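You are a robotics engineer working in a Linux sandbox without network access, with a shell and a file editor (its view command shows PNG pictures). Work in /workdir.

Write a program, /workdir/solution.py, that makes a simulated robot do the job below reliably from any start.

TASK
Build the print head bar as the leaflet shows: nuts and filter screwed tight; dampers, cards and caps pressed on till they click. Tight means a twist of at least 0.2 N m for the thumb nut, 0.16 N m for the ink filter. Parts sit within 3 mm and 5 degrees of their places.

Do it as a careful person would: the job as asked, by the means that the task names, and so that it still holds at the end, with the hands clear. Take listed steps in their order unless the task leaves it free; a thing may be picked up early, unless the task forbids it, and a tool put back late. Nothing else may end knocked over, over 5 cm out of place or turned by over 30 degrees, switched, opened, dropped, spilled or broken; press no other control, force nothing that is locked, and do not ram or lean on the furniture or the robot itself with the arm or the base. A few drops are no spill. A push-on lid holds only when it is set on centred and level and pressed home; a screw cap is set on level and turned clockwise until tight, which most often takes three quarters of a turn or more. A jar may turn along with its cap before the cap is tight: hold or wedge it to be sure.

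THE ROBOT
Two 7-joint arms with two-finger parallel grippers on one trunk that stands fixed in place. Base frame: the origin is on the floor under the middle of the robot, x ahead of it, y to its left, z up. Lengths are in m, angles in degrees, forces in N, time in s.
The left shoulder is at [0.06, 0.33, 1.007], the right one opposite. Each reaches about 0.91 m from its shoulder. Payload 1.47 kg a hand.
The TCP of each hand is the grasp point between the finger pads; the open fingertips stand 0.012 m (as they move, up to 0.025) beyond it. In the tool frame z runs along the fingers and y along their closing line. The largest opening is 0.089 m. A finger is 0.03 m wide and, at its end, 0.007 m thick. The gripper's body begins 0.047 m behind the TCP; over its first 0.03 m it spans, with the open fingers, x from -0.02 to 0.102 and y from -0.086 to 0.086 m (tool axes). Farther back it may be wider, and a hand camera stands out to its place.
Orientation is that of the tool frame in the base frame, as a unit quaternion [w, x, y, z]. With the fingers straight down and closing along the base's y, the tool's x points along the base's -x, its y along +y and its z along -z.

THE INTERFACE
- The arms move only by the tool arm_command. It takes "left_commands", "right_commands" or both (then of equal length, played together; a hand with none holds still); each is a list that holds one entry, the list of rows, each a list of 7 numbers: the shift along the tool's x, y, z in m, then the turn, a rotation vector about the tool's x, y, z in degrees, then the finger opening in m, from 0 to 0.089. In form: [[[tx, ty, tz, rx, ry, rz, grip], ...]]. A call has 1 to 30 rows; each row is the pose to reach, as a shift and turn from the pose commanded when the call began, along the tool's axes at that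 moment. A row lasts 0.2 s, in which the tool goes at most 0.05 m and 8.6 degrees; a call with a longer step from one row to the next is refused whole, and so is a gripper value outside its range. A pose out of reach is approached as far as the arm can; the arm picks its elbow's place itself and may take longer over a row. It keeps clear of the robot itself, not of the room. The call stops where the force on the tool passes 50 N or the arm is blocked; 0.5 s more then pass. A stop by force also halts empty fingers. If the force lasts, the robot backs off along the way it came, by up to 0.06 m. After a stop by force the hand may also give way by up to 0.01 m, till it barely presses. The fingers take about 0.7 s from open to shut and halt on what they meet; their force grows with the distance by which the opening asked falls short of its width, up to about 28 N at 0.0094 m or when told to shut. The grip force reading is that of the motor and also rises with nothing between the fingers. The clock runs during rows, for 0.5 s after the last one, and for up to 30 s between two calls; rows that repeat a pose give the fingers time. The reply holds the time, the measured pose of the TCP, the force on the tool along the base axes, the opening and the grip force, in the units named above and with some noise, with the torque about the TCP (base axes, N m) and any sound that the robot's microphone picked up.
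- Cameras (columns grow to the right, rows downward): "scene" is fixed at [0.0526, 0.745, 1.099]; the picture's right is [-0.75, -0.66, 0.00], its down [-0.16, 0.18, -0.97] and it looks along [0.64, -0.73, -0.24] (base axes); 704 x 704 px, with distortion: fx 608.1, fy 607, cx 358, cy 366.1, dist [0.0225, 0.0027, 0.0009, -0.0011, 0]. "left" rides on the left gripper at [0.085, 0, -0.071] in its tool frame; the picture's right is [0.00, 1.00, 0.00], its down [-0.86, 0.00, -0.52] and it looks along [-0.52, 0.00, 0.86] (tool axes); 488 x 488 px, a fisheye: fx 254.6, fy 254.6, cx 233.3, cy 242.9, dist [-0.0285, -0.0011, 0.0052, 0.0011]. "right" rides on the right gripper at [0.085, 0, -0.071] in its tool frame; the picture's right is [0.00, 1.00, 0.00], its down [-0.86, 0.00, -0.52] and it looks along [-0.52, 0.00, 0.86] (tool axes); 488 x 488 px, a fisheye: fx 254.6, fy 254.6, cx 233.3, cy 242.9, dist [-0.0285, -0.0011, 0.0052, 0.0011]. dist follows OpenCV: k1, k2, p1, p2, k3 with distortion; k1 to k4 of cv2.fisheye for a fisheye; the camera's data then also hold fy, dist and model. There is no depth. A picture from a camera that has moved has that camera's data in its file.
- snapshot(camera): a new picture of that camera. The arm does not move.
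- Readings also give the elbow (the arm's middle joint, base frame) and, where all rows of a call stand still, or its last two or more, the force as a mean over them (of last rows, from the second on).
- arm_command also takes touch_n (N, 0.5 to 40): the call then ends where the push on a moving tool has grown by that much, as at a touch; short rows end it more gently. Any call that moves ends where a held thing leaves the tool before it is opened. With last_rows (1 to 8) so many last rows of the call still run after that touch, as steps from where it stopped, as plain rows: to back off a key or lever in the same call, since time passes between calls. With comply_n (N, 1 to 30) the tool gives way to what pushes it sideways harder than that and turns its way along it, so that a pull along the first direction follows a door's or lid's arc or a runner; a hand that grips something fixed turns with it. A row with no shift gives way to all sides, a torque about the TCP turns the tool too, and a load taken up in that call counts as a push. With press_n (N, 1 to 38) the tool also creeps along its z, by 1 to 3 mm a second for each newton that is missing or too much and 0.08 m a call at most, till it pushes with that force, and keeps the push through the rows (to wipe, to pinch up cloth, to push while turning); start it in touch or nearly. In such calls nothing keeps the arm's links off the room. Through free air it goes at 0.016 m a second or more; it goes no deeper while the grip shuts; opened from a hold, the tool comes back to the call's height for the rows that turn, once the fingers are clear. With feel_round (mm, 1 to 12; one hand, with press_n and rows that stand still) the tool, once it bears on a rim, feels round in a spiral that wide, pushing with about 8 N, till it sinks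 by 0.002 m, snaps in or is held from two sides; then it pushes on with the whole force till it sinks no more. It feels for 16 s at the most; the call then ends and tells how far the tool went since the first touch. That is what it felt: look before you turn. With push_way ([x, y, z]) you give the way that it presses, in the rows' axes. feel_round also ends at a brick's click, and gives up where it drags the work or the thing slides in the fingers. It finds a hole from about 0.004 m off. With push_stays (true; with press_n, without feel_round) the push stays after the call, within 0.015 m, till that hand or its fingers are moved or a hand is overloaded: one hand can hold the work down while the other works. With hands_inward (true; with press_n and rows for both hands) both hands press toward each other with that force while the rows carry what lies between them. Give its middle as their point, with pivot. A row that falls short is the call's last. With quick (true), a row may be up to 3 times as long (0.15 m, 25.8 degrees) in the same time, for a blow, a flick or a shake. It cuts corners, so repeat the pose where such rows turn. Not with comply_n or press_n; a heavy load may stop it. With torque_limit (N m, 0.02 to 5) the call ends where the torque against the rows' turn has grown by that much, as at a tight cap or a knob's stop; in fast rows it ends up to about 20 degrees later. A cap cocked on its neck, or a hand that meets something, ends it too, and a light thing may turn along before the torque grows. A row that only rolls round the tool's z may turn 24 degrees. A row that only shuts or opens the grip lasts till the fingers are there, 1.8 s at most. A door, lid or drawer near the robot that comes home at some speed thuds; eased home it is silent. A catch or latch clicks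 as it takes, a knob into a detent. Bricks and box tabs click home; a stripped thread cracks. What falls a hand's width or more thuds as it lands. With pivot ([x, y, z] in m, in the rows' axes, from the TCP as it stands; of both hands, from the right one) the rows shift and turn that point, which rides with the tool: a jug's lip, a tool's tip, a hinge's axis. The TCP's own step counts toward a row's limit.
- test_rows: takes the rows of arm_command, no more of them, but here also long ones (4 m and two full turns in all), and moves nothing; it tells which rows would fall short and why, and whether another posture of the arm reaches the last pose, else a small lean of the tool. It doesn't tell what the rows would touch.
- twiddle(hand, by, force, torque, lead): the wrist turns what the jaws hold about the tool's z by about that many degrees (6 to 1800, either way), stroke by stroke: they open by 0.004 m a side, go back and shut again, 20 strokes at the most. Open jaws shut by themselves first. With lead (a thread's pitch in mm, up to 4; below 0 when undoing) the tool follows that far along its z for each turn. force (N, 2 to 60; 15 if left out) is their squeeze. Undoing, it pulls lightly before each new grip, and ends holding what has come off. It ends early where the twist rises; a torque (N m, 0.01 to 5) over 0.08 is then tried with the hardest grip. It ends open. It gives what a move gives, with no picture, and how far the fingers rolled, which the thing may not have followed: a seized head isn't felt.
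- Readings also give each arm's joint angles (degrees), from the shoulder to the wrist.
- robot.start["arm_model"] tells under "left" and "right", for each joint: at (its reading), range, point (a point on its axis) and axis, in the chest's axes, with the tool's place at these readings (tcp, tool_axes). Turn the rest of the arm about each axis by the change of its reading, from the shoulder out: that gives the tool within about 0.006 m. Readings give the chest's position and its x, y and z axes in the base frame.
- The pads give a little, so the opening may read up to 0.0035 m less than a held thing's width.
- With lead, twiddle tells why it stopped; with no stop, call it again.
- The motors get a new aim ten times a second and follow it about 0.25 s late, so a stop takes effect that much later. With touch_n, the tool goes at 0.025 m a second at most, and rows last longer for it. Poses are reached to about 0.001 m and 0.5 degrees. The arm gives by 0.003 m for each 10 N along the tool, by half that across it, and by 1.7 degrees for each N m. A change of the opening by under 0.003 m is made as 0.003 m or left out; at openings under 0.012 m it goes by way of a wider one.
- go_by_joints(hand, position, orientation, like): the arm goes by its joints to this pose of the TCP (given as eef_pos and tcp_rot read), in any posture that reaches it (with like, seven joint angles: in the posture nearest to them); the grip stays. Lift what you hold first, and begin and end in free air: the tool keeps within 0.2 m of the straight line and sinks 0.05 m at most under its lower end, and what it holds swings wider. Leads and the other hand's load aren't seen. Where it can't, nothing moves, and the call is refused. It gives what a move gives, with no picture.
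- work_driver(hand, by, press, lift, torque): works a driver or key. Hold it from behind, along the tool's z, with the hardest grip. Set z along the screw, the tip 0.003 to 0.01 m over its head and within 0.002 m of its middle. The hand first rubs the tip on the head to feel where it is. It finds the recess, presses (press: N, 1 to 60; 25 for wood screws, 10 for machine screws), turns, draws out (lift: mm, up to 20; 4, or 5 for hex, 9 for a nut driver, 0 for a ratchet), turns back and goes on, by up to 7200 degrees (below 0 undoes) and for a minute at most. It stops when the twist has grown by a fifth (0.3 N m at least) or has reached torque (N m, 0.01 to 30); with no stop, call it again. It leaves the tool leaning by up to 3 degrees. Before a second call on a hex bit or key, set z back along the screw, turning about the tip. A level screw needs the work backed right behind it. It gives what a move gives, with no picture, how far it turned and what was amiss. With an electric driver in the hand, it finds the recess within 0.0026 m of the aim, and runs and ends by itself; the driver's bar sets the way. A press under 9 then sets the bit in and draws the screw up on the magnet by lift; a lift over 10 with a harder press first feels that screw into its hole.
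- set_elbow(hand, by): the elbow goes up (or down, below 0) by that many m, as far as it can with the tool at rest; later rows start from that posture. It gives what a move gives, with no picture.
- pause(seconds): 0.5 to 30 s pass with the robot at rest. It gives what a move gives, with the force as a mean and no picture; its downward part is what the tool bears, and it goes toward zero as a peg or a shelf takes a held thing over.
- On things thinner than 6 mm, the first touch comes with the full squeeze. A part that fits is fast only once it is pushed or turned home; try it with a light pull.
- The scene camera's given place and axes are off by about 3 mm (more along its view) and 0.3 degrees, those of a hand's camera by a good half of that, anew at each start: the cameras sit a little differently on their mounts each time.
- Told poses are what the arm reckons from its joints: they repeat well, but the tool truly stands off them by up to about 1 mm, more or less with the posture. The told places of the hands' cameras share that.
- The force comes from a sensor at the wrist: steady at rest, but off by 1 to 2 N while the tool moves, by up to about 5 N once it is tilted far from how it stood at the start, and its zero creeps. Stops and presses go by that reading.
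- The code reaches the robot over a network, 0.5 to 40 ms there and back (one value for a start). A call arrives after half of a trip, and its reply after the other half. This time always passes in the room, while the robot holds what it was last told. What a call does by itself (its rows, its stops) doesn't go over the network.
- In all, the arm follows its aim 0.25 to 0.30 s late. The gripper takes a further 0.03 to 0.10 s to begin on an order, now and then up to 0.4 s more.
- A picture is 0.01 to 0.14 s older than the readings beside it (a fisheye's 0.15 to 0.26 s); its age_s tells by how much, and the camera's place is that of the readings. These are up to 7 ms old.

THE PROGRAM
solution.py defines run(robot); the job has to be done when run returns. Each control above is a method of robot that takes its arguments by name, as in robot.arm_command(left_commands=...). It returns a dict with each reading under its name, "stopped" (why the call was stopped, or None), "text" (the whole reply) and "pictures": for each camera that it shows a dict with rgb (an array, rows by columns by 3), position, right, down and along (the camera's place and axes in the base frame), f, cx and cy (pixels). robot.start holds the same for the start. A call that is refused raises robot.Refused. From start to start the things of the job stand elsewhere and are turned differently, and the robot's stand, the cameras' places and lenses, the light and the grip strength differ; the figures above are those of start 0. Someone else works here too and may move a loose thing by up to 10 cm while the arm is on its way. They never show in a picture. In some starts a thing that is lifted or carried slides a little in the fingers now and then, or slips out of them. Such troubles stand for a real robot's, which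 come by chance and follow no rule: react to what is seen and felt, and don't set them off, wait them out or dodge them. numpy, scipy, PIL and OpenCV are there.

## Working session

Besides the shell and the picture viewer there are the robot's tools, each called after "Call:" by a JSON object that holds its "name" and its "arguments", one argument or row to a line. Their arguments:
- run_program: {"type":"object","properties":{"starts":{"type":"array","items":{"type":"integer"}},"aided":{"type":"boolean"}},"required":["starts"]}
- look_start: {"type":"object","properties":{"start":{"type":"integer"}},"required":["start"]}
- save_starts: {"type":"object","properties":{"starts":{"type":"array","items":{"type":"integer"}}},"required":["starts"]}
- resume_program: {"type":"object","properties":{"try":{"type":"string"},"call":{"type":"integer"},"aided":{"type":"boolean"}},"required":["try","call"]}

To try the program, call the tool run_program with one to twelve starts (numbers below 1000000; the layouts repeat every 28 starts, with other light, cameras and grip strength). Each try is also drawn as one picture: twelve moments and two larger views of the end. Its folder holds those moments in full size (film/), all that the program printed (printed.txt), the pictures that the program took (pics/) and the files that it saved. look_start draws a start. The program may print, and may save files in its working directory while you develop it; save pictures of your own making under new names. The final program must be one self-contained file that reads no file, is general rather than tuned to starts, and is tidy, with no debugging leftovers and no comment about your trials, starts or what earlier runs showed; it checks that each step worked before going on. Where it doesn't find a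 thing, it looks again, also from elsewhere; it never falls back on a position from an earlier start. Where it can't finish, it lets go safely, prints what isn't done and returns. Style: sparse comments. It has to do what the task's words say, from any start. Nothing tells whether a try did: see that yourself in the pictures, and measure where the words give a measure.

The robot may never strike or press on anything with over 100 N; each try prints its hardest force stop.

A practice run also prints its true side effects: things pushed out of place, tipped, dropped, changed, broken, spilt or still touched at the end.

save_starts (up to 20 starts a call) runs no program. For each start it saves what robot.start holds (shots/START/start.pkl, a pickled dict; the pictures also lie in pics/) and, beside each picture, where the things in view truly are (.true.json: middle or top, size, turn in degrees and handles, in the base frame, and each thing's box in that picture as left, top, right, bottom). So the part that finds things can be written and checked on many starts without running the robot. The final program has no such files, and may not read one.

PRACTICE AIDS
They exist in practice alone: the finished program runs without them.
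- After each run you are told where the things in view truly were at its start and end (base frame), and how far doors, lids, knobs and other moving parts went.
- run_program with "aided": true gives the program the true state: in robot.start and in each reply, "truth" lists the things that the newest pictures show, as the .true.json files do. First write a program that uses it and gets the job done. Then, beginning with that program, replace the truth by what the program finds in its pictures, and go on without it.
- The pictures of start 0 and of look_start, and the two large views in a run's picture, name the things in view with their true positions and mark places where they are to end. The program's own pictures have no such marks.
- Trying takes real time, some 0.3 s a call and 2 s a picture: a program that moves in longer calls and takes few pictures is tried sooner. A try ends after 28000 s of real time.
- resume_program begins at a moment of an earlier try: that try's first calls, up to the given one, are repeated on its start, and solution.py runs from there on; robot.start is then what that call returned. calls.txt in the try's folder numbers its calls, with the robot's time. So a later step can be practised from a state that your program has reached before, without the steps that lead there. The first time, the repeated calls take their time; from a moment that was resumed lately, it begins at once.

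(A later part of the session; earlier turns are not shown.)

```bash
cd /workdir/dev; cat arm.py job.py
```

```text
from world import *  #local


# ---------------------------------------------------------------- the arms

SHOULDER = dict(left=np.array([0.06, 0.33, 1.007]), right=np.array([0.06, -0.33, 1.007]))
POSTURE = [20, 30, -15, 95, 5, 50, 0]
OPEN = 0.089


def attitude(heading, lean):
    """Fingers down, the camera toward `heading`, the fingertips leaning that way by `lean`."""
    return turn('z', heading) @ turn('y', -lean) @ np.diag([1.0, -1.0, -1.0])


def heading_of(T):
    return float(np.degrees(np.arctan2(T[0, 1], -T[1, 1])))


def raised(T, height):
    return pose(UP * height) @ T


class Setback(Exception):
    """A step did not work and is to be tried anew."""


class Slip(Setback):
    """The held part has left the fingers."""


class Arm:
    def __init__(self, robot, side):
        self.robot, self.side = robot, side
        self.sign = 1 if side == 'left' else -1
        self.mount, self.skew, self.grip, self.load = np.eye(4), np.zeros(6), OPEN, None
        self.read(robot.start)

    def read(self, reply):
        w, x, y, z = reply[self.side + '_tcp_rot']
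        self.told = pose(reply[self.side + '_eef_pos'], Rotation.from_quat([x, y, z, w]).as_matrix())
        self.tool = self.told @ twist(self.skew)
        self.force = np.array(reply[self.side + '_ft_force'])
        self.opening = reply[self.side + '_opening']
        self.joints = reply[self.side + '_joint angles']
        trace(self, reply)  #dev
        return reply

    def stretch(self, T):
        """The distance from shoulder to wrist that a tool pose needs; the arm is straight at 0.648 m."""
        w = T[:3, 3] - 0.247 * T[:3, 2] - SHOULDER[self.side]
        along = w @ T[:3, 2]
        return np.hypot(along, np.linalg.norm(w - along * T[:3, 2]) - 0.076)

    def command(self, rows, **options):
        rows = [[*map(float, row), float(self.grip)] for row in rows]
        reply = self.read(self.robot.arm_command(**{self.side + '_commands': [rows]}, **options))
        if self.load and self.opening < self.load.kind.width - 0.005:
            raise Slip(f'the {self.load.kind.name} slipped out of the fingers')
        return reply

    def move(self, *path, step=0.04, grip=None, settle=1, **options):
        """Go through the poses of `path` in rows of at most `step` m; tells whether the call was stopped."""
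        self.grip = self.grip if grip is None else grip
        poses = [self.tool]
        for goal in path:
            here = poses[-1]
            shift, swing = goal[:3, 3] - here[:3, 3], untwist(inv(here) @ goal)[3:]
            n = int(max(np.linalg.norm(shift) / step, np.degrees(np.linalg.norm(swing)) / 8)) + 1
            poses += [pose(shift * k / n) @ here @ twist(np.r_[0, 0, 0, swing * k / n]) for k in range(1, n + 1)]
        poses += poses[-1:] * settle
        for k in range(0, len(poses) - 1, 30):
            rows = [untwist(inv(poses[k]) @ T) * (1, 1, 1, *[180 / np.pi] * 3) for T in poses[k + 1:k + 31]]
            if self.command(rows, **options)['stopped']:
                return True
        return False

    def roll(self, degrees):
        n = int(abs(degrees) / 23) + 1
        self.command([(0, 0, 0, 0, 0, degrees * k / n) for k in range(1, n + 1)])

    def nudge(self, shift, rows=1, **options):
        """Shift the commanded pose, whatever the arm has given way."""
        row = np.r_[shift @ self.tool[:3, :3], 0, 0, 0]
        return self.command([row * k / rows for k in range(1, rows + 1)] + [row], **options)

    def jaws(self, opening):
        self.grip = float(np.clip(opening, 0, OPEN))
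        return self.command([np.zeros(6)])

    def swing_to(self, T):
        """Go by the joints, into the usual posture."""
        x, y, z, w = Rotation.from_matrix(T[:3, :3]).as_quat()
        self.read(self.robot.go_by_joints(hand=self.side, position=T[:3, 3].tolist(), orientation=[w, x, y, z],
                                          like=POSTURE))

    def look(self):
        view = View(self.robot.snapshot(camera=self.side)['pictures'][self.side], self.mount)
        view.hand = (fingers(self.opening), view.tool)
        self.tool = view.tool
        self.skew = 0.6 * self.skew + 0.4 * untwist(inv(self.told) @ view.tool)
        keep(self, view)  #dev
        return view
from arm import *  #local


# ---------------------------------------------------------------- the job

REACH = 0.632
HOVER = 0.04
SURVEY = (0.6, 0.27), (0.735, 0.31), (0.6, -0.27), (0.735, -0.31), (0.56, 0), (0.57, 0.43), (0.57, -0.43)
HOPS = sorted([(0.0013 * (a + b % 2 / 2), 0.0012 * b) for a in range(-4, 5) for b in range(-2, 3)],
              key=lambda spot: np.hypot(spot[0], 1.5 * spot[1]))[:19]


class Grasp:
    """How a part is held: the hand leans by `lean`, the part's axis lies `shift` toward the camera."""

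    def __init__(self, kind, lean, shift):
        self.kind, self.lean, self.shift = kind, lean, shift
        self.hand = pose((-shift, 0, kind.grip), attitude(0, lean)) @ pose((0, 0, -fingertip(kind.width)))

    def on(self, T, heading):
        """The tool's pose on a part, turned as near to `heading` as the part's shape allows."""
        by = heading - yaw_of(T)
        return T @ flat(0, 0, 0, by if self.kind.round else 180 * round(by / 180)) @ self.hand


class Job:
    def __init__(self, robot):
        self.robot = robot
        self.arms = Arm(robot, 'left'), Arm(robot, 'right')
        self.seats, self.loose, self.plate = leaflet(), [], None
        self.busy = None

    # ------------------------------------------------------------ what is where

    def built(self):
        return [(PLATE.solids, self.plate)] + [(s.kind.solids, self.plate @ s.T) for s in self.seats if s.filled]

    def bodies(self, but=None):
        return self.built() + [thing.body for thing in self.loose if thing is not but]

    def scan(self, view, near=None, within=0.0):
        """Update the list of loose things from a picture."""
        around = [view.hand, *self.built()]
        kinds = [kind for kind in PARTS if any(s.kind is kind and not s.filled for s in self.seats)]
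        found = [thing for kind in kinds for thing in detect(view, kind, around, self.plate, near, within)]
        fresh = []
        for thing in sorted(found, key=lambda t: -t.quality):
            if thing.quality > 0.6 and not any(thing.overlaps(other) for other in fresh):
                fresh.append(thing)
        for old in self.loose[:]:
            rivals = [thing for thing in fresh if thing.overlaps(old)]
            if any(t.kind is not old.kind and t.quality < old.quality for t in rivals):
                fresh = [thing for thing in fresh if thing not in rivals]
            elif rivals:
                self.loose.remove(old)
        self.loose += fresh
        note('  scan:', '; '.join(f'{t.kind.name} {(t.at[:2]*1000).round(1)} {yaw_of(t.T):.0f} q{t.quality:.2f}' for t in fresh))  #dev
        mark('scan', things=[(t.kind.name, t.T) for t in fresh])  #dev
        return fresh

    def overlook(self, x, y, arm=None):
        """A picture from high over a place on the bench."""
        arm = arm or (self.busy if abs(y) < 0.06 else self.arms[int(y < 0)])
        lean = np.interp(x, (0.6, 0.75), (10, 20))
        self.travel(arm, pose((np.clip(x - 0.065, 0.48, 0.70), y, 0.92), attitude(0, lean)), OPEN)
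        return arm.look()

    def missing(self, kind):
        return sum(s.kind is kind and not s.filled for s in self.seats) - sum(t.kind is kind for t in self.loose)

    def search(self, kind, near):
        """Look over the bench, beginning at `near`, till no part of this kind is missing."""
        for x, y in [near[:2]] + sorted(SURVEY, key=lambda spot: np.linalg.norm(spot - near[:2])):
            if self.missing(kind) <= 0:
                break
            self.scan(self.overlook(x, y))

    def get_ready(self):
        for arm in self.arms[::-1]:
            arm.swing_to(pose((0.60, 0.33 * arm.sign, 0.96), attitude(0, 20)))
        for arm in self.arms[::-1]:
            views = []
            for x, y, z, heading, lean, opening in ((0.63, 0, 0.90, 0, 20, OPEN), (0.66, 0.05, 0.88, -60, 15, 0.04),
                                                    (0.66, -0.02, 0.88, 60, 10, 0.065)):
                self.travel(arm, pose((x, y * arm.sign, z), attitude(heading * arm.sign, lean)), opening)
                views.append(arm.look())
            if self.plate is None:
                self.plate = detect(views[0], PLATE, [views[0].hand], most=1)[0].T
            arm.mount, self.plate, shown = calibrate(views, self.plate)
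            note('calibrated', ds(arm.mount), ps(self.plate), shown)  #dev
            self.scan(views[0])
            for x, y in SURVEY[:2]:
                self.scan(self.overlook(x, y * arm.sign))

    # ------------------------------------------------------------ moving about

    def park(self, arm):
        self.travel(arm, pose((0.58, 0.40 * arm.sign, 0.96), attitude(0, 15)))

    def travel(self, arm, goal, grip=None, load=None):
        """Go to a pose over whatever stands between; `load` is the held kind and its pose in the hand."""
        if self.busy not in (None, arm):
            other, self.busy = self.busy, None
            self.park(other)
        self.busy = arm
        start = arm.tool
        line = np.linspace(start[:3, 3], goal[:3, 3], 40)[:, :2]
        reach = 0.05 if load is None else max(0.05, load[0].half.max() + 0.02)
        top = TABLE_Z + 0.056
        for solids, T in self.bodies() if self.plate is not None else []:
            corners = apply(T, np.vstack([s.corners for s in solids]))
            near = np.linalg.norm(corners[:, None, :2] - line, axis=2).min(1) < reach
            top = max(top, corners[near, 2].max(initial=0))
        below = 0.032 if load is None else max(0.032, start[2, 3] - (start @ load[1])[2, 3])
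        path = [raised(T, max(0.0, top + below + 0.012 - T[2, 3])) for T in (start, goal)]
        if abs(heading_of(start) - heading_of(goal)) > 150:
            path.insert(1, pose((path[0][:3, 3] + path[1][:3, 3]) / 2, attitude(0, 15)))
        if path[0][2, 3] > start[2, 3] + 0.002:
            arm.move(path[0], step=0.02, settle=0)
        arm.move(*path[1:], grip=grip)
        if path[-1][2, 3] > goal[2, 3] + 0.002:
            arm.move(goal, step=0.012)

    # ------------------------------------------------------------ picking up

    def plan(self, arm, thing, goal, upright):
        """The best grasp that reaches both the thing and its goal: (cost, grasp, pick pose, goal heading)."""
        kind, best = thing.kind, None
        others = self.bodies(but=thing)
        heading = -90 * arm.sign if kind is BRIDGE else 0
        for lean in (0,) if upright else range(0, 45, 5):
            for shift in (0,) if upright else (0, 0.003, -0.003, 0.006, -0.006, 0.009, -0.009):
                grasp = Grasp(kind, lean, shift)
                there = grasp.on(goal, heading)
                if max(arm.stretch(there), arm.stretch(raised(there, HOVER))) > REACH:
                    continue
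                base = 0.02 * lean + 100 * abs(shift)
                base += 2000 * max(0.0, 0.002 - clearance(there, kind.width + 0.001, self.built()))
                for pick in range(-75, 76, 15) if kind.round else (heading,):
                    here = grasp.on(thing.T, pick)
                    cost = base + 0.01 * abs(pick - heading)
                    if (best and cost >= best[0]) or arm.stretch(here) > REACH:
                        continue
                    cost += 1000 * max(0.0, 0.004 - clearance(here, kind.width + 2 * kind.play, others))
                    if not best or cost < best[0]:
                        best = cost, grasp, here, heading
        return best

    @staticmethod
    def lookout(thing, here):
        """A pose over a grasp from which the camera looks nearly straight down on the thing."""
        T = pose((*here[:2, 3], TABLE_Z + 0.098), here[:3, :3])
        ahead = unit(here[:3, 0] * (1, 1, 0))
        return pose(ahead * (0.02 - ahead @ ((T @ MOUNT)[:3, 3] - thing.at))) @ T

    def sight(self, arm, thing):
        """Look for a thing where it was last seen and around there."""
        view = arm.look()
        self.loose.remove(thing)
        same = [t for t in self.scan(view, thing.at, 0.12) if t.kind is thing.kind]
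        if not same:
            self.search(thing.kind, thing.at)
            raise Setback(f'the {thing.kind.name} is not where it was')
        return min(same, key=lambda t: np.linalg.norm(t.at - thing.at))

    def pick(self, arm, thing, goal, upright):
        """Take a thing; gives the grasp, the thing's pose in the hand and the heading for its goal."""
        kind = thing.kind
        for attempt in range(4):
            plan = self.plan(arm, thing, goal, upright)
            if plan is None:
                raise Setback(f'the {kind.name} is out of reach')
            _, grasp, here, heading = plan
            note('plan', round(plan[0], 2), grasp.lean, grasp.shift, ps(here), round(heading_of(here)), round(arm.stretch(here), 3))  #dev
            lookout = self.lookout(thing, here)
            off = untwist(inv(arm.tool) @ lookout)
            if attempt and np.linalg.norm(off[:3]) < 0.025 and np.linalg.norm(off[3:]) < 0.6:
                break
            self.travel(arm, lookout, kind.width + 2 * kind.play)
            thing = self.sight(arm, thing)
        arm.move(raised(here, lookout[2, 3] - here[2, 3]), raised(here, kind.height - kind.grip + 0.012), step=0.015)
        if arm.move(here, step=0.003, touch_n=6):
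            arm.move(raised(here, HOVER), step=0.012)
            raise Setback(f'the fingers met something beside the {kind.name}')
        before = arm.tool
        note('tool off', ds(inv(here) @ arm.tool))  #dev
        arm.jaws(0)
        if abs(arm.opening + 0.0005 - kind.width) > 0.003:
            arm.jaws(kind.width + 2 * kind.play)
            arm.move(raised(here, HOVER), step=0.012)
            raise Setback(f'the jaws missed the {kind.name}')
        held = inv(before) @ here @ inv(grasp.hand)
        held[1, 3] = 0
        self.loose.remove(thing)
        arm.load = Thing(kind, held)
        arm.move(raised(arm.tool, 0.02), step=0.004, settle=0)
        arm.look()  #dev
        mark('lifted', things=[(kind.name, arm.tool @ held)])  #dev
        return grasp, held, heading

    def slip_pictures(self, arm):  #dev
        note('SLIP', arm.load.kind.name, ps(arm.tool))  #dev
        arm.load = None  #dev
        save_state(self)  #dev
        p = arm.tool[:3, 3]  #dev
        arm.look()  #dev
        for heading, back in ((0, 0.04), (60, 0.02), (-60, 0.02)):  #dev
            R = attitude(heading, 20)  #dev
            self.travel(arm, pose((p[0], p[1], 0.89) + R[:, 0] * (back, back, 0) * -1, R), OPEN)  #dev
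            view = arm.look()  #dev
        self.scan(view)  #dev

    # ------------------------------------------------------------ putting in

    def aim(self, arm, seat, held, heading):
        """Look at the plate; gives the tool's pose when the part is home."""
        kind, view = seat.kind, arm.look()
        plate, seen = fit(view, PLATE.solids, self.plate, [view.hand, (kind.solids, arm.tool @ held), *self.built()[1:]],
                          (2, 2, 0.3, 0, 0, 0.5), seat.T[:3, 3], (8, 5, 3, 2))
        note('plate', ds(inv(self.plate @ seat.T) @ plate @ seat.T), seen)  #dev
        mark('aim', things=[(kind.name, arm.tool @ held), (PLATE.name, plate)])  #dev
        if seen > 0.5:
            self.plate = plate
        return self.home(plate @ seat.T, kind, held, heading)

    @staticmethod
    def home(T, kind, held, heading):
        tool = T @ inv(held)
        by = (heading - heading_of(tool) + 180) % 360 - 180
        return T @ flat(0, 0, 0, by if kind.round else 180 * round(by / 180)) @ inv(held)

    def feel_in(self, arm, seat, held, goal):
        """Lower the part at spots round the goal till it goes in; gives its height above the goal."""
        part = goal @ held
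        ahead, height = flat(*part[:3, 3], heading_of(goal)), 0.0
        for a, b in HOPS[:7 if seat.torque or seat.clicks else 19] + HOPS[:1]:
            twisted = 0.0
            there = ahead @ flat(a, b, 0, twisted) @ inv(ahead) @ goal
            over = raised(there, max(seat.rim, height) + 0.003)
            if a or b:
                arm.move(raised(arm.tool, over[2, 3] - arm.tool[2, 3]), step=0.004, settle=0)
            arm.move(over, step=0.004, settle=0)
            arm.move(raised(there, seat.entry - 0.004), step=0.0012, touch_n=6)
            height = arm.tool[2, 3] - goal[2, 3]
            note('hop', a * 1000, b * 1000, 'height', round(height * 1000, 1), 'at', (apply(inv(ahead), (arm.tool @ held)[:3, 3])[:2] * 1000).round(1))  #dev
            if height < seat.entry + min(0.003, (seat.rim - seat.entry) / 2):
                return True
        return False

    def press(self, arm, zero, limit):
        """Press straight down, step by step, till something clicks or the force reaches the limit."""
        start, asked, clicked = arm.tool[:3, 3], np.zeros(3), False
        outward = unit((start - SHOULDER[arm.side]) * (1, 1, 0))
        for _ in range(12):
            force = arm.force - zero
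            if clicked or force[2] > limit:
                break
            shift = 0.00012 * force * (1, 1, 0) - 0.003 * UP - 0.0002 * outward
            clicked = 'snap' in arm.nudge(shift, 2)['text']
            asked += shift
        note('pressed', clicked, (arm.force - zero).round(1), ((arm.tool[:3, 3] - start) * 1000).round(1))  #dev
        arm.nudge(arm.tool[:3, 3] - start - asked, 4)
        return clicked

    def insert(self, arm, seat, held, heading):
        kind, over = seat.kind, seat.rim + 0.006
        self.travel(arm, raised(self.home(self.plate @ seat.T, kind, held, heading), over), load=(kind, held))
        goal = self.aim(arm, seat, held, heading)
        zero = arm.force
        save_state(self, arm, seat, held, goal)  #dev
        h = lambda: round((arm.tool[2, 3] - goal[2, 3]) * 1000, 1)  #dev
        entered = self.feel_in(arm, seat, held, goal)
        note('ENTERED', entered)  #dev
        if seat.clicks:
            self.press(arm, zero, 24)
        wrist, arm.load = arm.joints[6], None
        if seat.torque:
            arm.nudge(-0.001 * UP)
            for _ in range(5):
                reply = arm.read(self.robot.twiddle(hand=arm.side, by=1800, force=20, torque=seat.torque, lead=1.0))
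                arm.grip = arm.opening
                note('screwed', h())  #dev
                if 'rose to the torque' in reply['text']:
                    break
        note('final height', h())  #dev
        arm.look()  #dev
        mark('home', things=[(kind.name, arm.tool @ held)])  #dev
        if kind is CARD and any(s.filled for s in self.seats if s.kind is CARD):
            arm.grip = arm.opening + 0.003
            arm.nudge(-0.0011 * self.plate[:3, 1])
        elif not seat.torque:
            arm.jaws(kind.width + 2 * min(kind.play, 0.003))
        arm.move(raised(arm.tool, 0.035), step=0.008)
        if seat.torque:
            arm.roll(arm.joints[6] - wrist)
        arm.look()  #dev
        mark('left', things=[(kind.name, self.plate @ seat.T)])  #dev
        seat.filled = True

    def set_down(self, arm, kind, held, heading, spot):
        goal = self.home(spot, kind, held, heading)
        self.travel(arm, raised(goal, 0.008), load=(kind, held))
        arm.move(raised(goal, -0.002), step=0.0012, touch_n=3)
        arm.load = None
        arm.jaws(kind.width + 2 * kind.play)
        arm.move(raised(arm.tool, 0.035), step=0.008)
        self.loose.append(Thing(kind, spot))

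    def free_spot(self, kind):
        """A clear place on the bench in front of the plate, which both arms reach."""
        spots = [flat(x, y, TABLE_Z) for x in (0.55, 0.525) for y in (0, 0.03, -0.03, 0.06, -0.06)]
        hand = Grasp(kind, 0, 0).hand
        return max(spots, key=lambda T: min(0.02, clearance(T @ hand, kind.width, self.bodies())))

    def fill(self, seat):
        kind, goal, upright = seat.kind, self.plate @ seat.T, bool(seat.torque)
        things = [t for t in self.loose if t.kind is kind]
        if not things:
            self.search(kind, goal[:3, 3])
            raise Setback(f'no {kind.name} in sight')
        thing = min(things, key=lambda t: np.linalg.norm(t.at - goal[:3, 3]))
        nearer = self.arms[int(thing.at[1] < 0)]
        plans = [(plan[0] + (arm is not nearer), k) for k, arm in enumerate(self.arms)
                 for plan in [self.plan(arm, thing, goal, upright)] if plan]
        if plans:
            arm = self.arms[min(plans)[1]]
            _, held, heading = self.pick(arm, thing, goal, upright)
            self.insert(arm, seat, held, heading)
        else:
            spot = self.free_spot(kind)
            _, held, heading = self.pick(nearer, thing, spot, False)
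            self.set_down(nearer, kind, held, heading, spot)

    def work(self):
        for seat in self.seats:
            for _ in range(6):
                if seat.filled:
                    break
                try:
                    begin(self, seat)  #dev
                    self.fill(seat)
                except Setback as trouble:
                    note('SETBACK', trouble)  #dev
                    if isinstance(trouble, Slip): self.slip_pictures(self.busy)  #dev
                    if 'in sight' in str(trouble) and not any(t.kind is seat.kind for t in self.loose): break  #dev
                    pass


def run(robot):
    job = Job(robot)
    job.get_ready()
    job.work()
```

```bash
cd /workdir/dev; for f in devtools.py devmain.py build.py sm.py lg.sh pc.sh sh.py ih.py dt.py gp.py bias.py ev.py evs.py t1.py id4.py; do echo "=== $f"; cat $f; done
```

```text
=== devtools.py
import pickle, time, os
np.set_printoptions(precision=2, suppress=True, linewidth=200)
_log = open('log.txt', 'w', buffering=1)
_views = []
class _N: calls = 0; pics = 0; clock = 0
def note(*a): print(*a, file=_log)
def _extra(r):
    keys = ('clock', 'left_', 'right_', 'chest', 'left joints', 'right joints')
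    return ' | '.join(l for l in r['text'].split('\n') if not l.startswith(keys))
def trace(arm, r):
    T = arm.tool
    _N.clock = r.get('clock', 0)
    note(f"    [{_N.calls}] t={_N.clock} {arm.side[0]} p={(T[:3,3]*1000).round(1)} F={arm.force} M={r[arm.side+'_wrist_torque']} w={arm.opening*1000:.1f} g={r[arm.side+'_gripper_force']} j={np.round(arm.joints).astype(int)}", r['stopped'] or '', _extra(r))
def keep(arm, view):
    _views.append(dict(n=_N.pics, call=_N.calls, side=arm.side, mount=arm.mount.copy(), opening=arm.opening, told=arm.told.copy()))
    note(f'    [{_N.calls}] picture {_N.pics}')
    _N.pics += 1
    pickle.dump(_views, open('views.pkl', 'wb'))
class Counted:
    def __init__(s, robot): s._r = robot; s.start = robot.start; s.Refused = robot.Refused
    def __getattr__(s, k):
        f = getattr(s._r, k)
        def g(**kw):
            _N.calls += 1
            return f(**kw)
        return g
def ps(T): return f'{(T[:3,3]*1000).round(1)} yaw {yaw_of(T):.1f} tilt {np.degrees(np.arccos(min(1,abs(T[2,2])))):.1f}'
def ds(T): v = untwist(T); return f'{(v[:3]*1000).round(2)} {np.degrees(v[3:]).round(1)}'
def mark(view_tag, **kw): _views[-1].setdefault('marks', []).append((view_tag, kw)); pickle.dump(_views, open('views.pkl', 'wb'))
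=== devmain.py
KINDS = {k.name: k for k in PARTS}
class _Stop(Exception): pass
def _state(job):
    return dict(plate=job.plate, loose=[(t.kind.name, t.T, t.quality) for t in job.loose], filled=[s.filled for s in job.seats],
                arms=[(a.mount, a.skew, a.grip) for a in job.arms], busy=job.busy.side if job.busy else None)
_states = {}
def save_state(job, arm=None, seat=None, held=None, goal=None):
    _states[_N.calls] = dict(_state(job), side=arm and arm.side, seat=seat and job.seats.index(seat), held=held, goal=goal)
    pickle.dump(_states, open('states.pkl', 'wb')); note(f'  STATE {_N.calls}')
def begin(job, seat):
    k = job.seats.index(seat)
    note(f'==== seat {k} {seat.kind.name} t={_N.clock}'); save_state(job)
    if k >= CTL.get('until', 99): raise _Stop
def run(robot):
    robot = Counted(robot)
    job = Job(robot)
    try:
        if 'resume' in CTL:
            import glob
            folder, call = CTL['resume']
            st = pickle.load(open(glob.glob(f'/workdir/runs/{folder}*')[0] + '/states.pkl', 'rb'))[call]
            _N.calls = call
            job.plate = st['plate']; job.loose = [Thing(KINDS[n], *r) for n, *r in st['loose']]
            for s, f in zip(job.seats, st['filled']): s.filled = f
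            for a, (m, sk, g) in zip(job.arms, st['arms']):
                a.mount, a.skew, a.grip = m, sk, g
                if a.side == st['busy']: job.busy = a
                a.read(robot.pause(seconds=0.5))
            if 'hook' in CTL: globals()[CTL['hook']](job, st)
        else:
            job.get_ready()
        job.work()
    except _Stop: pass
    except Exception:
        import traceback; note(traceback.format_exc()); print(traceback.format_exc()[-600:])
=== build.py
import sys,re,os
mode=sys.argv[1]; ctl=sys.argv[2] if len(sys.argv)>2 else '{}'
out=[]
files=['vis.py','world.py','arm.py','job.py'] if mode=='final' else ['vis.py','devtools.py','world.py','arm.py','job.py','devmain.py']+sys.argv[3:]
for f in files:
    for l in open('/workdir/dev/'+f):
        if l.rstrip().endswith('#local'): continue
        if mode=='final' and l.rstrip().endswith('#dev'): continue
        out.append(l)
if mode!='final': out.append(f'\nCTL = {ctl}\n')
s=re.sub(r'\n{4,}','\n\n\n',''.join(out))
compile(s,'solution.py','exec')
open('/workdir/solution.py','w').write(s)
=== sm.py
# sm.py RUN [seatfrom seatto]: one line per seat attempt
import sys,glob,re
for d in sorted(glob.glob(f'/workdir/runs/{sys.argv[1]}*')):
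    print('#',d.split('/')[-1]); line=''; call=0; side=''; out=[]
    for l in open(d+'/log.txt'):
        m=re.match(r'    \[(\d+)\]( t=\S+ (.))?',l)
        if m:
            call=int(m[1]); side=m[3] or side
            if 'thud' in l: line+=' THUD'
            if 'out of reach' in l and 'REACH' not in line: line+=' REACH'
            if 'fingers rolled' in l: line+=' tw'+re.search(r'rolled: (\S+)\.0',l)[1]+('T' if 'rose to the torque' in l else '')
            continue
        if l.startswith('===='):
            out.append(line); w=l.split(); line=f'{w[2]:>2} {w[-2][:4]} c{call}'
        elif l.startswith('hop'): line+=' '+l.split()[4]
        elif l.startswith('plan'): w=l.split(); line=re.sub(r' P\S*$','',line)+f' P{w[1]}/{w[2]}/{float(w[3])*1000:.0f}'
        elif l.startswith('pressed'): w=re.findall(r'-?\d+\.\d*',l); line+=f" {'snap' if 'True' in l else 'NOSNAP'}{float(w[2]):.0f}N"
        elif l.startswith('final height'): line+=f' {side}={l.split()[-1]}'
        elif l.startswith('SETBACK'): line+=f' [{l[8:].strip()} c{call}]'
        elif l.startswith('Traceback'): line+=' CRASH'
        elif l.startswith('! '): line+=' {'+l[2:].strip()+'}'
    out.append(line)
    lo,hi=(int(sys.argv[2]),int(sys.argv[3])) if len(sys.argv)>2 else (0,99)
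    print('\n'.join(o[:260] for o in out if o.strip() and (not o.split()[0].isdigit() or lo<=int(o.split()[0])<=hi)))
=== lg.sh
#!/bin/bash
# lg.sh RUN FROM TO : calls FROM..TO of the log, shortened
awk -v a=$2 -v b=$3 '/^    \[/{n=substr($1,2)+0} n>=a&&n<=b' /workdir/runs/$1*/log.txt | sed -E 's/ j=\[[^]]*\]//; s/the commanded pose[^|]*//g; s/  +/ /g; s/stopped in (row [0-9]+) \([a-z]+ hand\): /\1 /g; s/the force on the tool changed by as much as was asked/TOUCH/g; s/([0-9]\.[0-9]{2})[0-9]+/\1/g' | cut -c1-${4:-300}
=== pc.sh
#!/bin/bash
# pc.sh RUN call... : picture numbers of these calls
r=$1; shift; for c in "$@"; do grep -h "^    \[$c\] picture" /workdir/runs/$r*/log.txt | awk '{printf "%s ",$3}'; done
=== sh.py
# sh.py RUN cols scale n[:tagindex] ... : pictures with the marked fits
from t1 import *
import sys
K={k.name:k for k in PARTS+(PLATE,)}
run,cols,S=sys.argv[1],int(sys.argv[2]),float(sys.argv[3]); G=run_views(run); ims=[]
crop=None
for a in sys.argv[4:]:
    if ',' in a: crop=tuple(map(int,a.split(','))); continue
    v=G(int(a.rstrip('-'))); items=[]
    for tag,kw in ([] if a.endswith('-') else v.info.get('marks',[])):
        B=[(K[n].solids,T) for n,T in kw['things']]
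        for i,b in enumerate(B): items.append((Outline(v,*b,[v.hand]+B[:i]+B[i+1:]),b[1]))
    s=int(np.ceil(S)); im=overlay(v,items,s,crop or (0,0,488,400),'',gamma=.65)
    ims.append(lab(cv2.resize(im,None,fx=S/s,fy=S/s,interpolation=cv2.INTER_AREA),f"{a} call {v.info['call']}"))
mont(ims,cols)
=== ih.py
# ih.py RUN seat[,seat] ... : pairs (lifted, aim) of in-hand pictures
from t1 import *
import sys,re
K={k.name:k for k in PARTS}
ims=[]
for a in sys.argv[1:]:
    run,seat=a.split(':'); d=glob.glob(f'/workdir/runs/{run}*')[0]; G=run_views(run); cur=None; pics=[]
    for l in open(d+'/log.txt'):
        if l.startswith('===='): cur=l.split()[2]
        m=re.search(r'picture (\d+)',l)
        if m and cur==seat: pics.append(int(m[1]))
    for n in pics:
        v=G(n)
        for tag,kw in v.info.get('marks',[]):
            if tag in('lifted','aim'):
                name,T=kw['things'][0]
                ims.append(overlay(v,[(Outline(v,K[name].solids,T,[v.hand],5),T)],2,(143,170,323,340),f'{a[4:]} {n} {tag}',gamma=.6))
mont(ims,4)
=== dt.py
# dt.py RUN:pic:kind ... : best detections near the picture's middle, with overlays
from t1 import *
import sys
ims=[]
for a in sys.argv[1:]:
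    run,n,name=a.split(':'); v=run_views(run)(int(n)); kind=[k for k in PARTS if name in k.name][0]
    d=glob.glob(f'/workdir/runs/{run}*')[0]; st=pickle.load(open(d+'/states.pkl','rb')); s=st[max([c for c in st if c<=v.info['call']],default=min(st))]
    P=s['plate']; around=[v.hand,(PLATE.solids,P)]
    near=v.origin*1
    f=sorted(detect(v,kind,around,P,near,0.06),key=lambda t:np.linalg.norm(t.at[:2]-near[:2])-0.05*t.quality)
    print(a,[((t.at[:2]*1000).round(),round(t.quality,2),np.round(t.parts,2).tolist()) for t in f[:2]])
    c=v.project(np.r_[near[:2],0.76]).astype(int); c=np.clip(c,75,410)
    ims.append(overlay(v,[(Outline(v,kind.solids,t.T,[v.hand,(kind.rack,t.T)],2),t.T) for t in f[:1]],2,(c[0]-75,c[1]-75,c[0]+75,c[1]+75),a[4:],gamma=.7))
mont(ims,5)
=== gp.py
# gp.py RUN: lookout pictures that ended in "not where it was"
import sys,glob,re
for d in sorted(glob.glob(f'/workdir/runs/{sys.argv[1]}*')):
    pics=[];out=[];plan=False
    for l in open(d+'/log.txt'):
        if l.startswith('plan'): pics=[]
        m=re.search(r'picture (\d+)',l)
        if m: pics.append(int(m[1]))
        if 'not where it was' in l and pics: out.append(f'{pics[0]}:{l.split()[3]}')
    print(d.split('/')[-1],' '.join(out))
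=== bias.py
# bias.py RUN: where the tool ended relative to the goal (along heading, across), per kind
import sys,glob,re,pickle,collections
from world import *
from arm import heading_of
R=collections.defaultdict(list)
for d in sorted(glob.glob(f'/workdir/runs/{sys.argv[1]}*')):
    st=pickle.load(open(d+'/states.pkl','rb')); goal=None
    for l in open(d+'/log.txt'):
        if l.startswith('===='): name=l.split()[-2]; ok=True; goal=None
        m=re.match(r'  STATE (\d+)',l)
        if m and st[int(m[1])].get('goal') is not None: goal=st[int(m[1])]['goal']; side=st[int(m[1])]['side']
        m=re.search(r' p=\[([^]]*)\]',l)
        if m: p=np.array(m[1].split(),float)/1000
        if 'pressed False' in l: ok=False
        if l.startswith('final height') and goal is not None and ok and (name in('nut','filter') or abs(p[2]-goal[2,3])<.004):
            R[name,side].append((p-goal[:3,3])@turn('z',heading_of(goal))*1000)
for k,v in R.items(): v=np.array(v); print(k,len(v),'mean',v.mean(0).round(2),'sd',v.std(0).round(2))
=== ev.py
# ev.py RUN... : detection quality on the pictures that were scanned
from t1 import *
import os,sys,collections,re
from multiprocessing import Pool
def one(a):
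    run,n,P,filled=a; v=run_views(run)(n); seats=leaflet()
    around=[v.hand,(PLATE.solids,P)]+[(s.kind.solids,P@s.T) for s,f in zip(seats,filled) if f]
    return [(n,k.name,t.at,yaw_of(t.T),t.quality,t.parts) for k in PARTS for t in detect(v,k,around,P)]
if __name__=='__main__':
  for run in sys.argv[1:]:
    d=glob.glob(f'/workdir/runs/{run}*')[0]; info=pickle.load(open(d+'/views.pkl','rb')); st=pickle.load(open(d+'/states.pkl','rb'))
    jobs=[]
    for i in info:
        if any(t=='scan' for t,_ in i.get('marks',[])):
            s=st[max([c for c in st if c<=i['call']],default=min(st))]; jobs.append((run,i['n'],s['plate'],s['filled']))
    res=sum(Pool(2).map(one,jobs[::int(os.environ.get('EVERY',1))]),[]); pickle.dump(res,open(f'/tmp/ev_{run}.pkl','wb'))
    groups=[]
    for r in sorted(res,key=lambda r:-r[4]):
        if r[4]<0.35: break
        for g in groups:
            if g[0][1]==r[1] and np.linalg.norm(g[0][2]-r[2])<0.006: g.append(r); break
        else: groups.append([r])
    for g in sorted(groups,key=lambda g:g[0][1]):
        if g[0][4]<0.48: continue
        q=np.array([r[4] for r in g]); at=np.array([r[2] for r in g])*1000
        print(f"{g[0][1]:13s}{np.median(at,0)[:2].round(1)} sd{at.std(0)[:2].round(1)} n={len(g)} q={q.max():.2f}/{np.median(q):.2f}/{q.min():.2f} best pic {g[0][0]} {np.round(g[0][5],2)} low:",[(r[0],round(r[4],2)) for r in g if r[4]<.6][:4] if len(g)>3 else '')
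=== evs.py
# evs.py RUN pic:kind[:k] ... overlays of detections from ev.py
from t1 import *
import sys
run=sys.argv[1]; res=pickle.load(open(f'/tmp/ev_{run}.pkl','rb')); G=run_views(run); K={k.name:k for k in PARTS}; ims=[]
for a in sys.argv[2:]:
    n,name,*k=a.split(':'); r=sorted([r for r in res if r[0]==int(n) and name in r[1]],key=lambda r:-r[4])[int(k[0]) if k else 0]
    v=G(int(n)); T=flat(*r[2],r[3]); kind=K[r[1]]
    ims.append(overlay(v,[(Outline(v,kind.solids,T,[v.hand,(kind.rack,T)],2),T)],4,90,f'{a} {np.round(r[5],2)}',gamma=.7))
mont(ims,4)
=== t1.py
from dv import *
from world import *
import pickle,time
def run_views(run):
    d=glob.glob(f'/workdir/runs/{run}*')[0]
    info=pickle.load(open(d+'/views.pkl','rb'))
    fs=[f for f in sorted(glob.glob(d+'/pics/*.png'),key=lambda f:int(f.split('/')[-1].split('_')[0])) if '/000_' not in f]
    if len(fs)==len(info)+1: fs=fs[1:]
    def get(n,mount=None):
        v=View(load(fs[n]),info[n]['mount'] if mount is None else mount); v.side=info[n]['side']; v.hand=(fingers(info[n]['opening']),v.tool); v.info=info[n]; return v
    return get
def ps(T): return f'{(T[:3,3]*1000).round(1)} {yaw_of(T):.1f}'
if __name__=='__main__':
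    G=run_views('012')
    for base in (0,12):
        vs=[G(base+k) for k in range(3)]
        t=time.time(); f=detect(vs[0],PLATE,[vs[0].hand],most=1); print(time.time()-t,[(ps(a[0]),a[1:]) for a in f])
        t=time.time(); M,P,sh=calibrate(vs,f[0][0]); print(time.time()-t,M[:3,3]*1000,Rotation.from_matrix(M[:3,:3]).as_rotvec(degrees=True),ps(P),sh)
        for n in (0,3,4):
            v=G(base+n,M); print('view',n)
            for k in (HEAD,BRIDGE,NUT,DAMPER,CARD,BLUE_CAP,RED_CAP,SENSOR,HEATER,FILTER):
                t=time.time(); f=detect(v,k,[v.hand,(PLATE.solids,P)],P); print(' ',k.name,f'{time.time()-t:.1f}s','; '.join(ps(a[0])+' %.2f %.2f %.2f'%a[1:] for a in f if a[1]*a[2]>.2))
=== id4.py
from dv import *
from id3 import pts
import pickle,sys
d0,P0,M0,E0=pickle.load(open('id2.pkl','rb'))
Rm=MOUNT[:3,:3]
MM={'left':twist(np.r_[np.array([-0.8571,0.8214,-1.5158])@Rm/1000,M0[0,3:]]),'right':twist(np.r_[np.array([-0.4498,0.9906,2.7739])@Rm/1000,M0[1,3:]])}
def W(n,run='008'):
    v=V(run,n); v.remount(MM[v.side]); return v
def fitdims(build,D,views,poses,others=(),fixed=(),sched=[(8,3),(6,2),(4,1.5),(3,1),(2,.7),(2,.5)]):
    keys=list(D); nd=len(keys); n=len(poses); x=np.zeros(nd+3*n+3*len(views))
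    prior=np.r_[[0.01 if k in fixed else 3.0 for k in keys],np.tile([.002,.002,.02],n),np.full(3*len(views),.0003)]
    base=[v.T.copy() for v in views]
    def TT(i,p): return pose((p[0],p[1],0))@poses[i]@flat(0,0,0,np.degrees(p[2]))
    def setv(v,T,e): v.T=pose(e)@T; v.origin=v.T[:3,3]
    for reach,scale in sched:
        d=dict(zip(keys,np.array([D[k] for k in keys])+x[:nd])); P=x[nd:nd+3*n].reshape(n,3); E=x[nd+3*n:].reshape(-1,3)
        S=build(d); dS=[build({**d,k:d[k]+0.01}) for k in keys]
        H=np.diag(1/prior**2); g=x/prior**2; allr=[]; items=[]
        for vi,v in enumerate(views):
            setv(v,base[vi],E[vi]); items.append([])
            for i in range(n):
                T=TT(i,P[i]); o=Outline(v,S,T,[(S,TT(j,P[j])) for j in range(n) if j!=i]+list(others),spacing=2.5)
                if len(o.points)<5: continue
                e,w=o.search(T,reach); r=o.misfit(T,e); cols=[];J=[];p0=o.points.copy(); items[-1].append((o,T))
                for k,s in enumerate(dS):
                    o.points=pts(s,o.index); J.append((o.misfit(T,e)-r)/0.01); cols.append(k)
                o.points=p0
                for k in range(3):
                    q=P[i].copy(); q[k]+=1e-5; J.append((o.misfit(TT(i,q),e)-r)/1e-5); cols.append(nd+3*i+k)
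                    J.append(-(o.misfit(pose(np.eye(3)[k]*1e-5)@T,e)-r)/1e-5); cols.append(nd+3*n+3*vi+k)
                J=np.array(J).T; ww=w/(1+(r/scale)**2)**2
                H[np.ix_(cols,cols)]+=J.T@(J*ww[:,None]); g[cols]+=J.T@(ww*r); allr.append(r[w>0])
        x=x-np.linalg.solve(H,g)
    sd=np.sqrt(np.diag(np.linalg.inv(H)))
    print({k:f'{v:.1f}'+('?' if s>0.8 else '') for (k,v),s in zip(d.items(),sd)},np.median(abs(np.concatenate(allr))).round(2),(P[:,:2]*1000).round(1).tolist())
    return items
def head(d):
    return [box(d['fw'],d['fl'],d['f0'],d['f1'],'steel'),box(d['bw'],d['bl'],d['f1'],d['b1'],'black'),
            drum([(d['b1'],d['id']),(d['i1']-1,d['id']),(d['i1'],d['id']-1)],'white'),box(13,45,6,d['f0'],'black',edges=False)]
def card(d):
    return [box(d['t'],d['w'],d['z0'],d['z1'],'card'),box(d['ht'],d['hw'],d['h0'],d['h1'],'card',edges=False)]
def bridge(d):
    return [box(d['t'],d['l'],0,d['h'],'red'),Solid([(a*d['t']/2,b*y,z) for a in(-1,1) for b in (-1,1) for y,z in((d['y0'],d['h']),(d['y1'],d['H']))],'red')]+[drum([(d['h'],d['hd']),(d['h']+.05,d['hd'])],'black',0,s*d['hy']) for s in (-1,1)]
def two(c0,c1,c2=None):
    def f(d):
        S=[drum([(d['zb'],d['d0']),(d['z0'],d['d0'])],c0),drum([(d['z0'],d['d1']-2*d['c0']),(d['z0']+d['c0'],d['d1']),(d['z1']-d['c1'],d['d1']),(d['z1'],d['d1']-2*d['c1'])],c1)]
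        if c2: S.append(drum([(d['z1'],d['d2']),(d['z2']-.7,d['d2']),(d['z2'],d['d2']-1.4)],c2))
        return S
    return f
if __name__=='__main__':
    ims=[]
    def show(items,k,c=160): ims.append(overlay(items[k][0][0].view,items[k][:1],3,c,gamma=.6))
    rack=[([box(40,280,0,14,'black')],flat(0.759,0.307,0.74,3))]
    it=fitdims(head,dict(fw=24,fl=52,f0=17,f1=21,bw=18,bl=42,b1=43,id=4.5,i1=51),[W(n) for n in (7,12,17,21,26)],[flat(x,y,0.74,3.4) for x,y in((0.761,0.274),(0.765,0.208),(0.757,0.34),(0.753,0.405))],rack); show(it,0);show(it,1)
    it=fitdims(card,dict(t=3.5,w=36,z0=14,z1=54,ht=12,hw=22,h0=28,h1=49),[W(n) for n in (65,69,74,89)],[flat(0.737,y,0.74) for y in(-.224,-.176,-.272)],[([box(40,210,0,14,'dark')],flat(0.737,-0.248,0.74))]); show(it,1)
    it=fitdims(bridge,dict(t=15,l=256,h=8,y0=95,y1=55,H=34,hd=7,hy=118),[W(n) for n in (35,40,49,57,110,103)],[flat(.562,.018,.74,-13)]); ims.append(overlay(it[1][0][0].view,it[1],3,(160,20,320,180)))
    it=fitdims(two('white','white','black'),dict(zb=0,d0=15.5,z0=8,d1=16,c0=.5,c1=1,z1=21,d2=13,z2=25),[W(n) for n in (26,40,31)],[flat(.641,.197,.74),flat(.687,.245,.74)],fixed=('zb',)); show(it,0)
    it=fitdims(two('brass','brass'),dict(zb=0,d0=13,z0=15,d1=25.5,c0=1,c1=1.5,z1=30),[W(n) for n in (31,26)],[flat(.539,.339,.74),flat(.579,.251,.74)],fixed=('zb',)); show(it,0)
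    blk=[([box(40,115,0,20,'dark')],flat(0.5455,-0.3085,0.74,19))]
    it=fitdims(two('dark','orange'),dict(zb=20,d0=10,z0=27,d1=15,c0=.5,c1=1,z1=50),[W(n) for n in (79,117)],[flat(.536,-.282,.74)],blk); show(it,0)
    it=fitdims(two('steel','purple'),dict(zb=20,d0=12,z0=27,d1=17,c0=.5,c1=1,z1=46),[W(n) for n in (79,117)],[flat(.555,-.335,.74)],blk); show(it,0)
    it=fitdims(two('black','yellow'),dict(zb=0,d0=22,z0=6,d1=30,c0=2,c1=3,z1=43),[W(n) for n in (84,117,110,79,98)],[flat(.5656,-.2073,.74)],fixed=('zb',)); show(it,0)
    it=fitdims(two('steel','red'),dict(zb=0,d0=15,z0=10,d1=18,c0=.5,c1=1.5,z1=28),[W(n) for n in (89,117,110,79,98,103)],[flat(.6418,-.222,.74)],fixed=('zb',)); show(it,0)
    it=fitdims(two('steel','blue'),dict(zb=0,d0=15,z0=10,d1=18,c0=.5,c1=1.5,z1=28),[W(n) for n in (93,117,79,98)],[flat(.6537,-.3666,.74)],fixed=('zb',)); show(it,0)
    mont([cv2.resize(i,None,fx=.75,fy=.75,interpolation=cv2.INTER_AREA) for i in ims],4)
```

```bash
cd /workdir; ls runs; ls runs/017_start5 | head -30; ls shots | head -40; du -sh runs; df -h . | tail -1; nproc; free -g
```

```text
003_start2
004_start0
005_start0
006_start0
007_start0
008_start27
009_start100
009_start1001
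009_start27
009_start8
010_start27
011_start100
011_start1001
011_start8
012_start3
013_start3
014_start0
014_start2
015_start2
016_start2
017_start10
017_start11
017_start12
017_start4
017_start5
017_start6
017_start7
017_start9
calls.txt
film
film.png
log.txt
pics
printed.txt
solution.py
states.pkl
views.pkl
0
1
10
11
12
13
14
15
16
17
18
19
2
20
21
22
23
24
25
26
27
3
4
5
6
7
8
9
694M	runs
/dev/vda        252G  2.2G   79G   3% /
2
               total        used        free      shared  buff/cache   available
Mem:               3           0           3           0           0           3
Swap:              0           0           0
```

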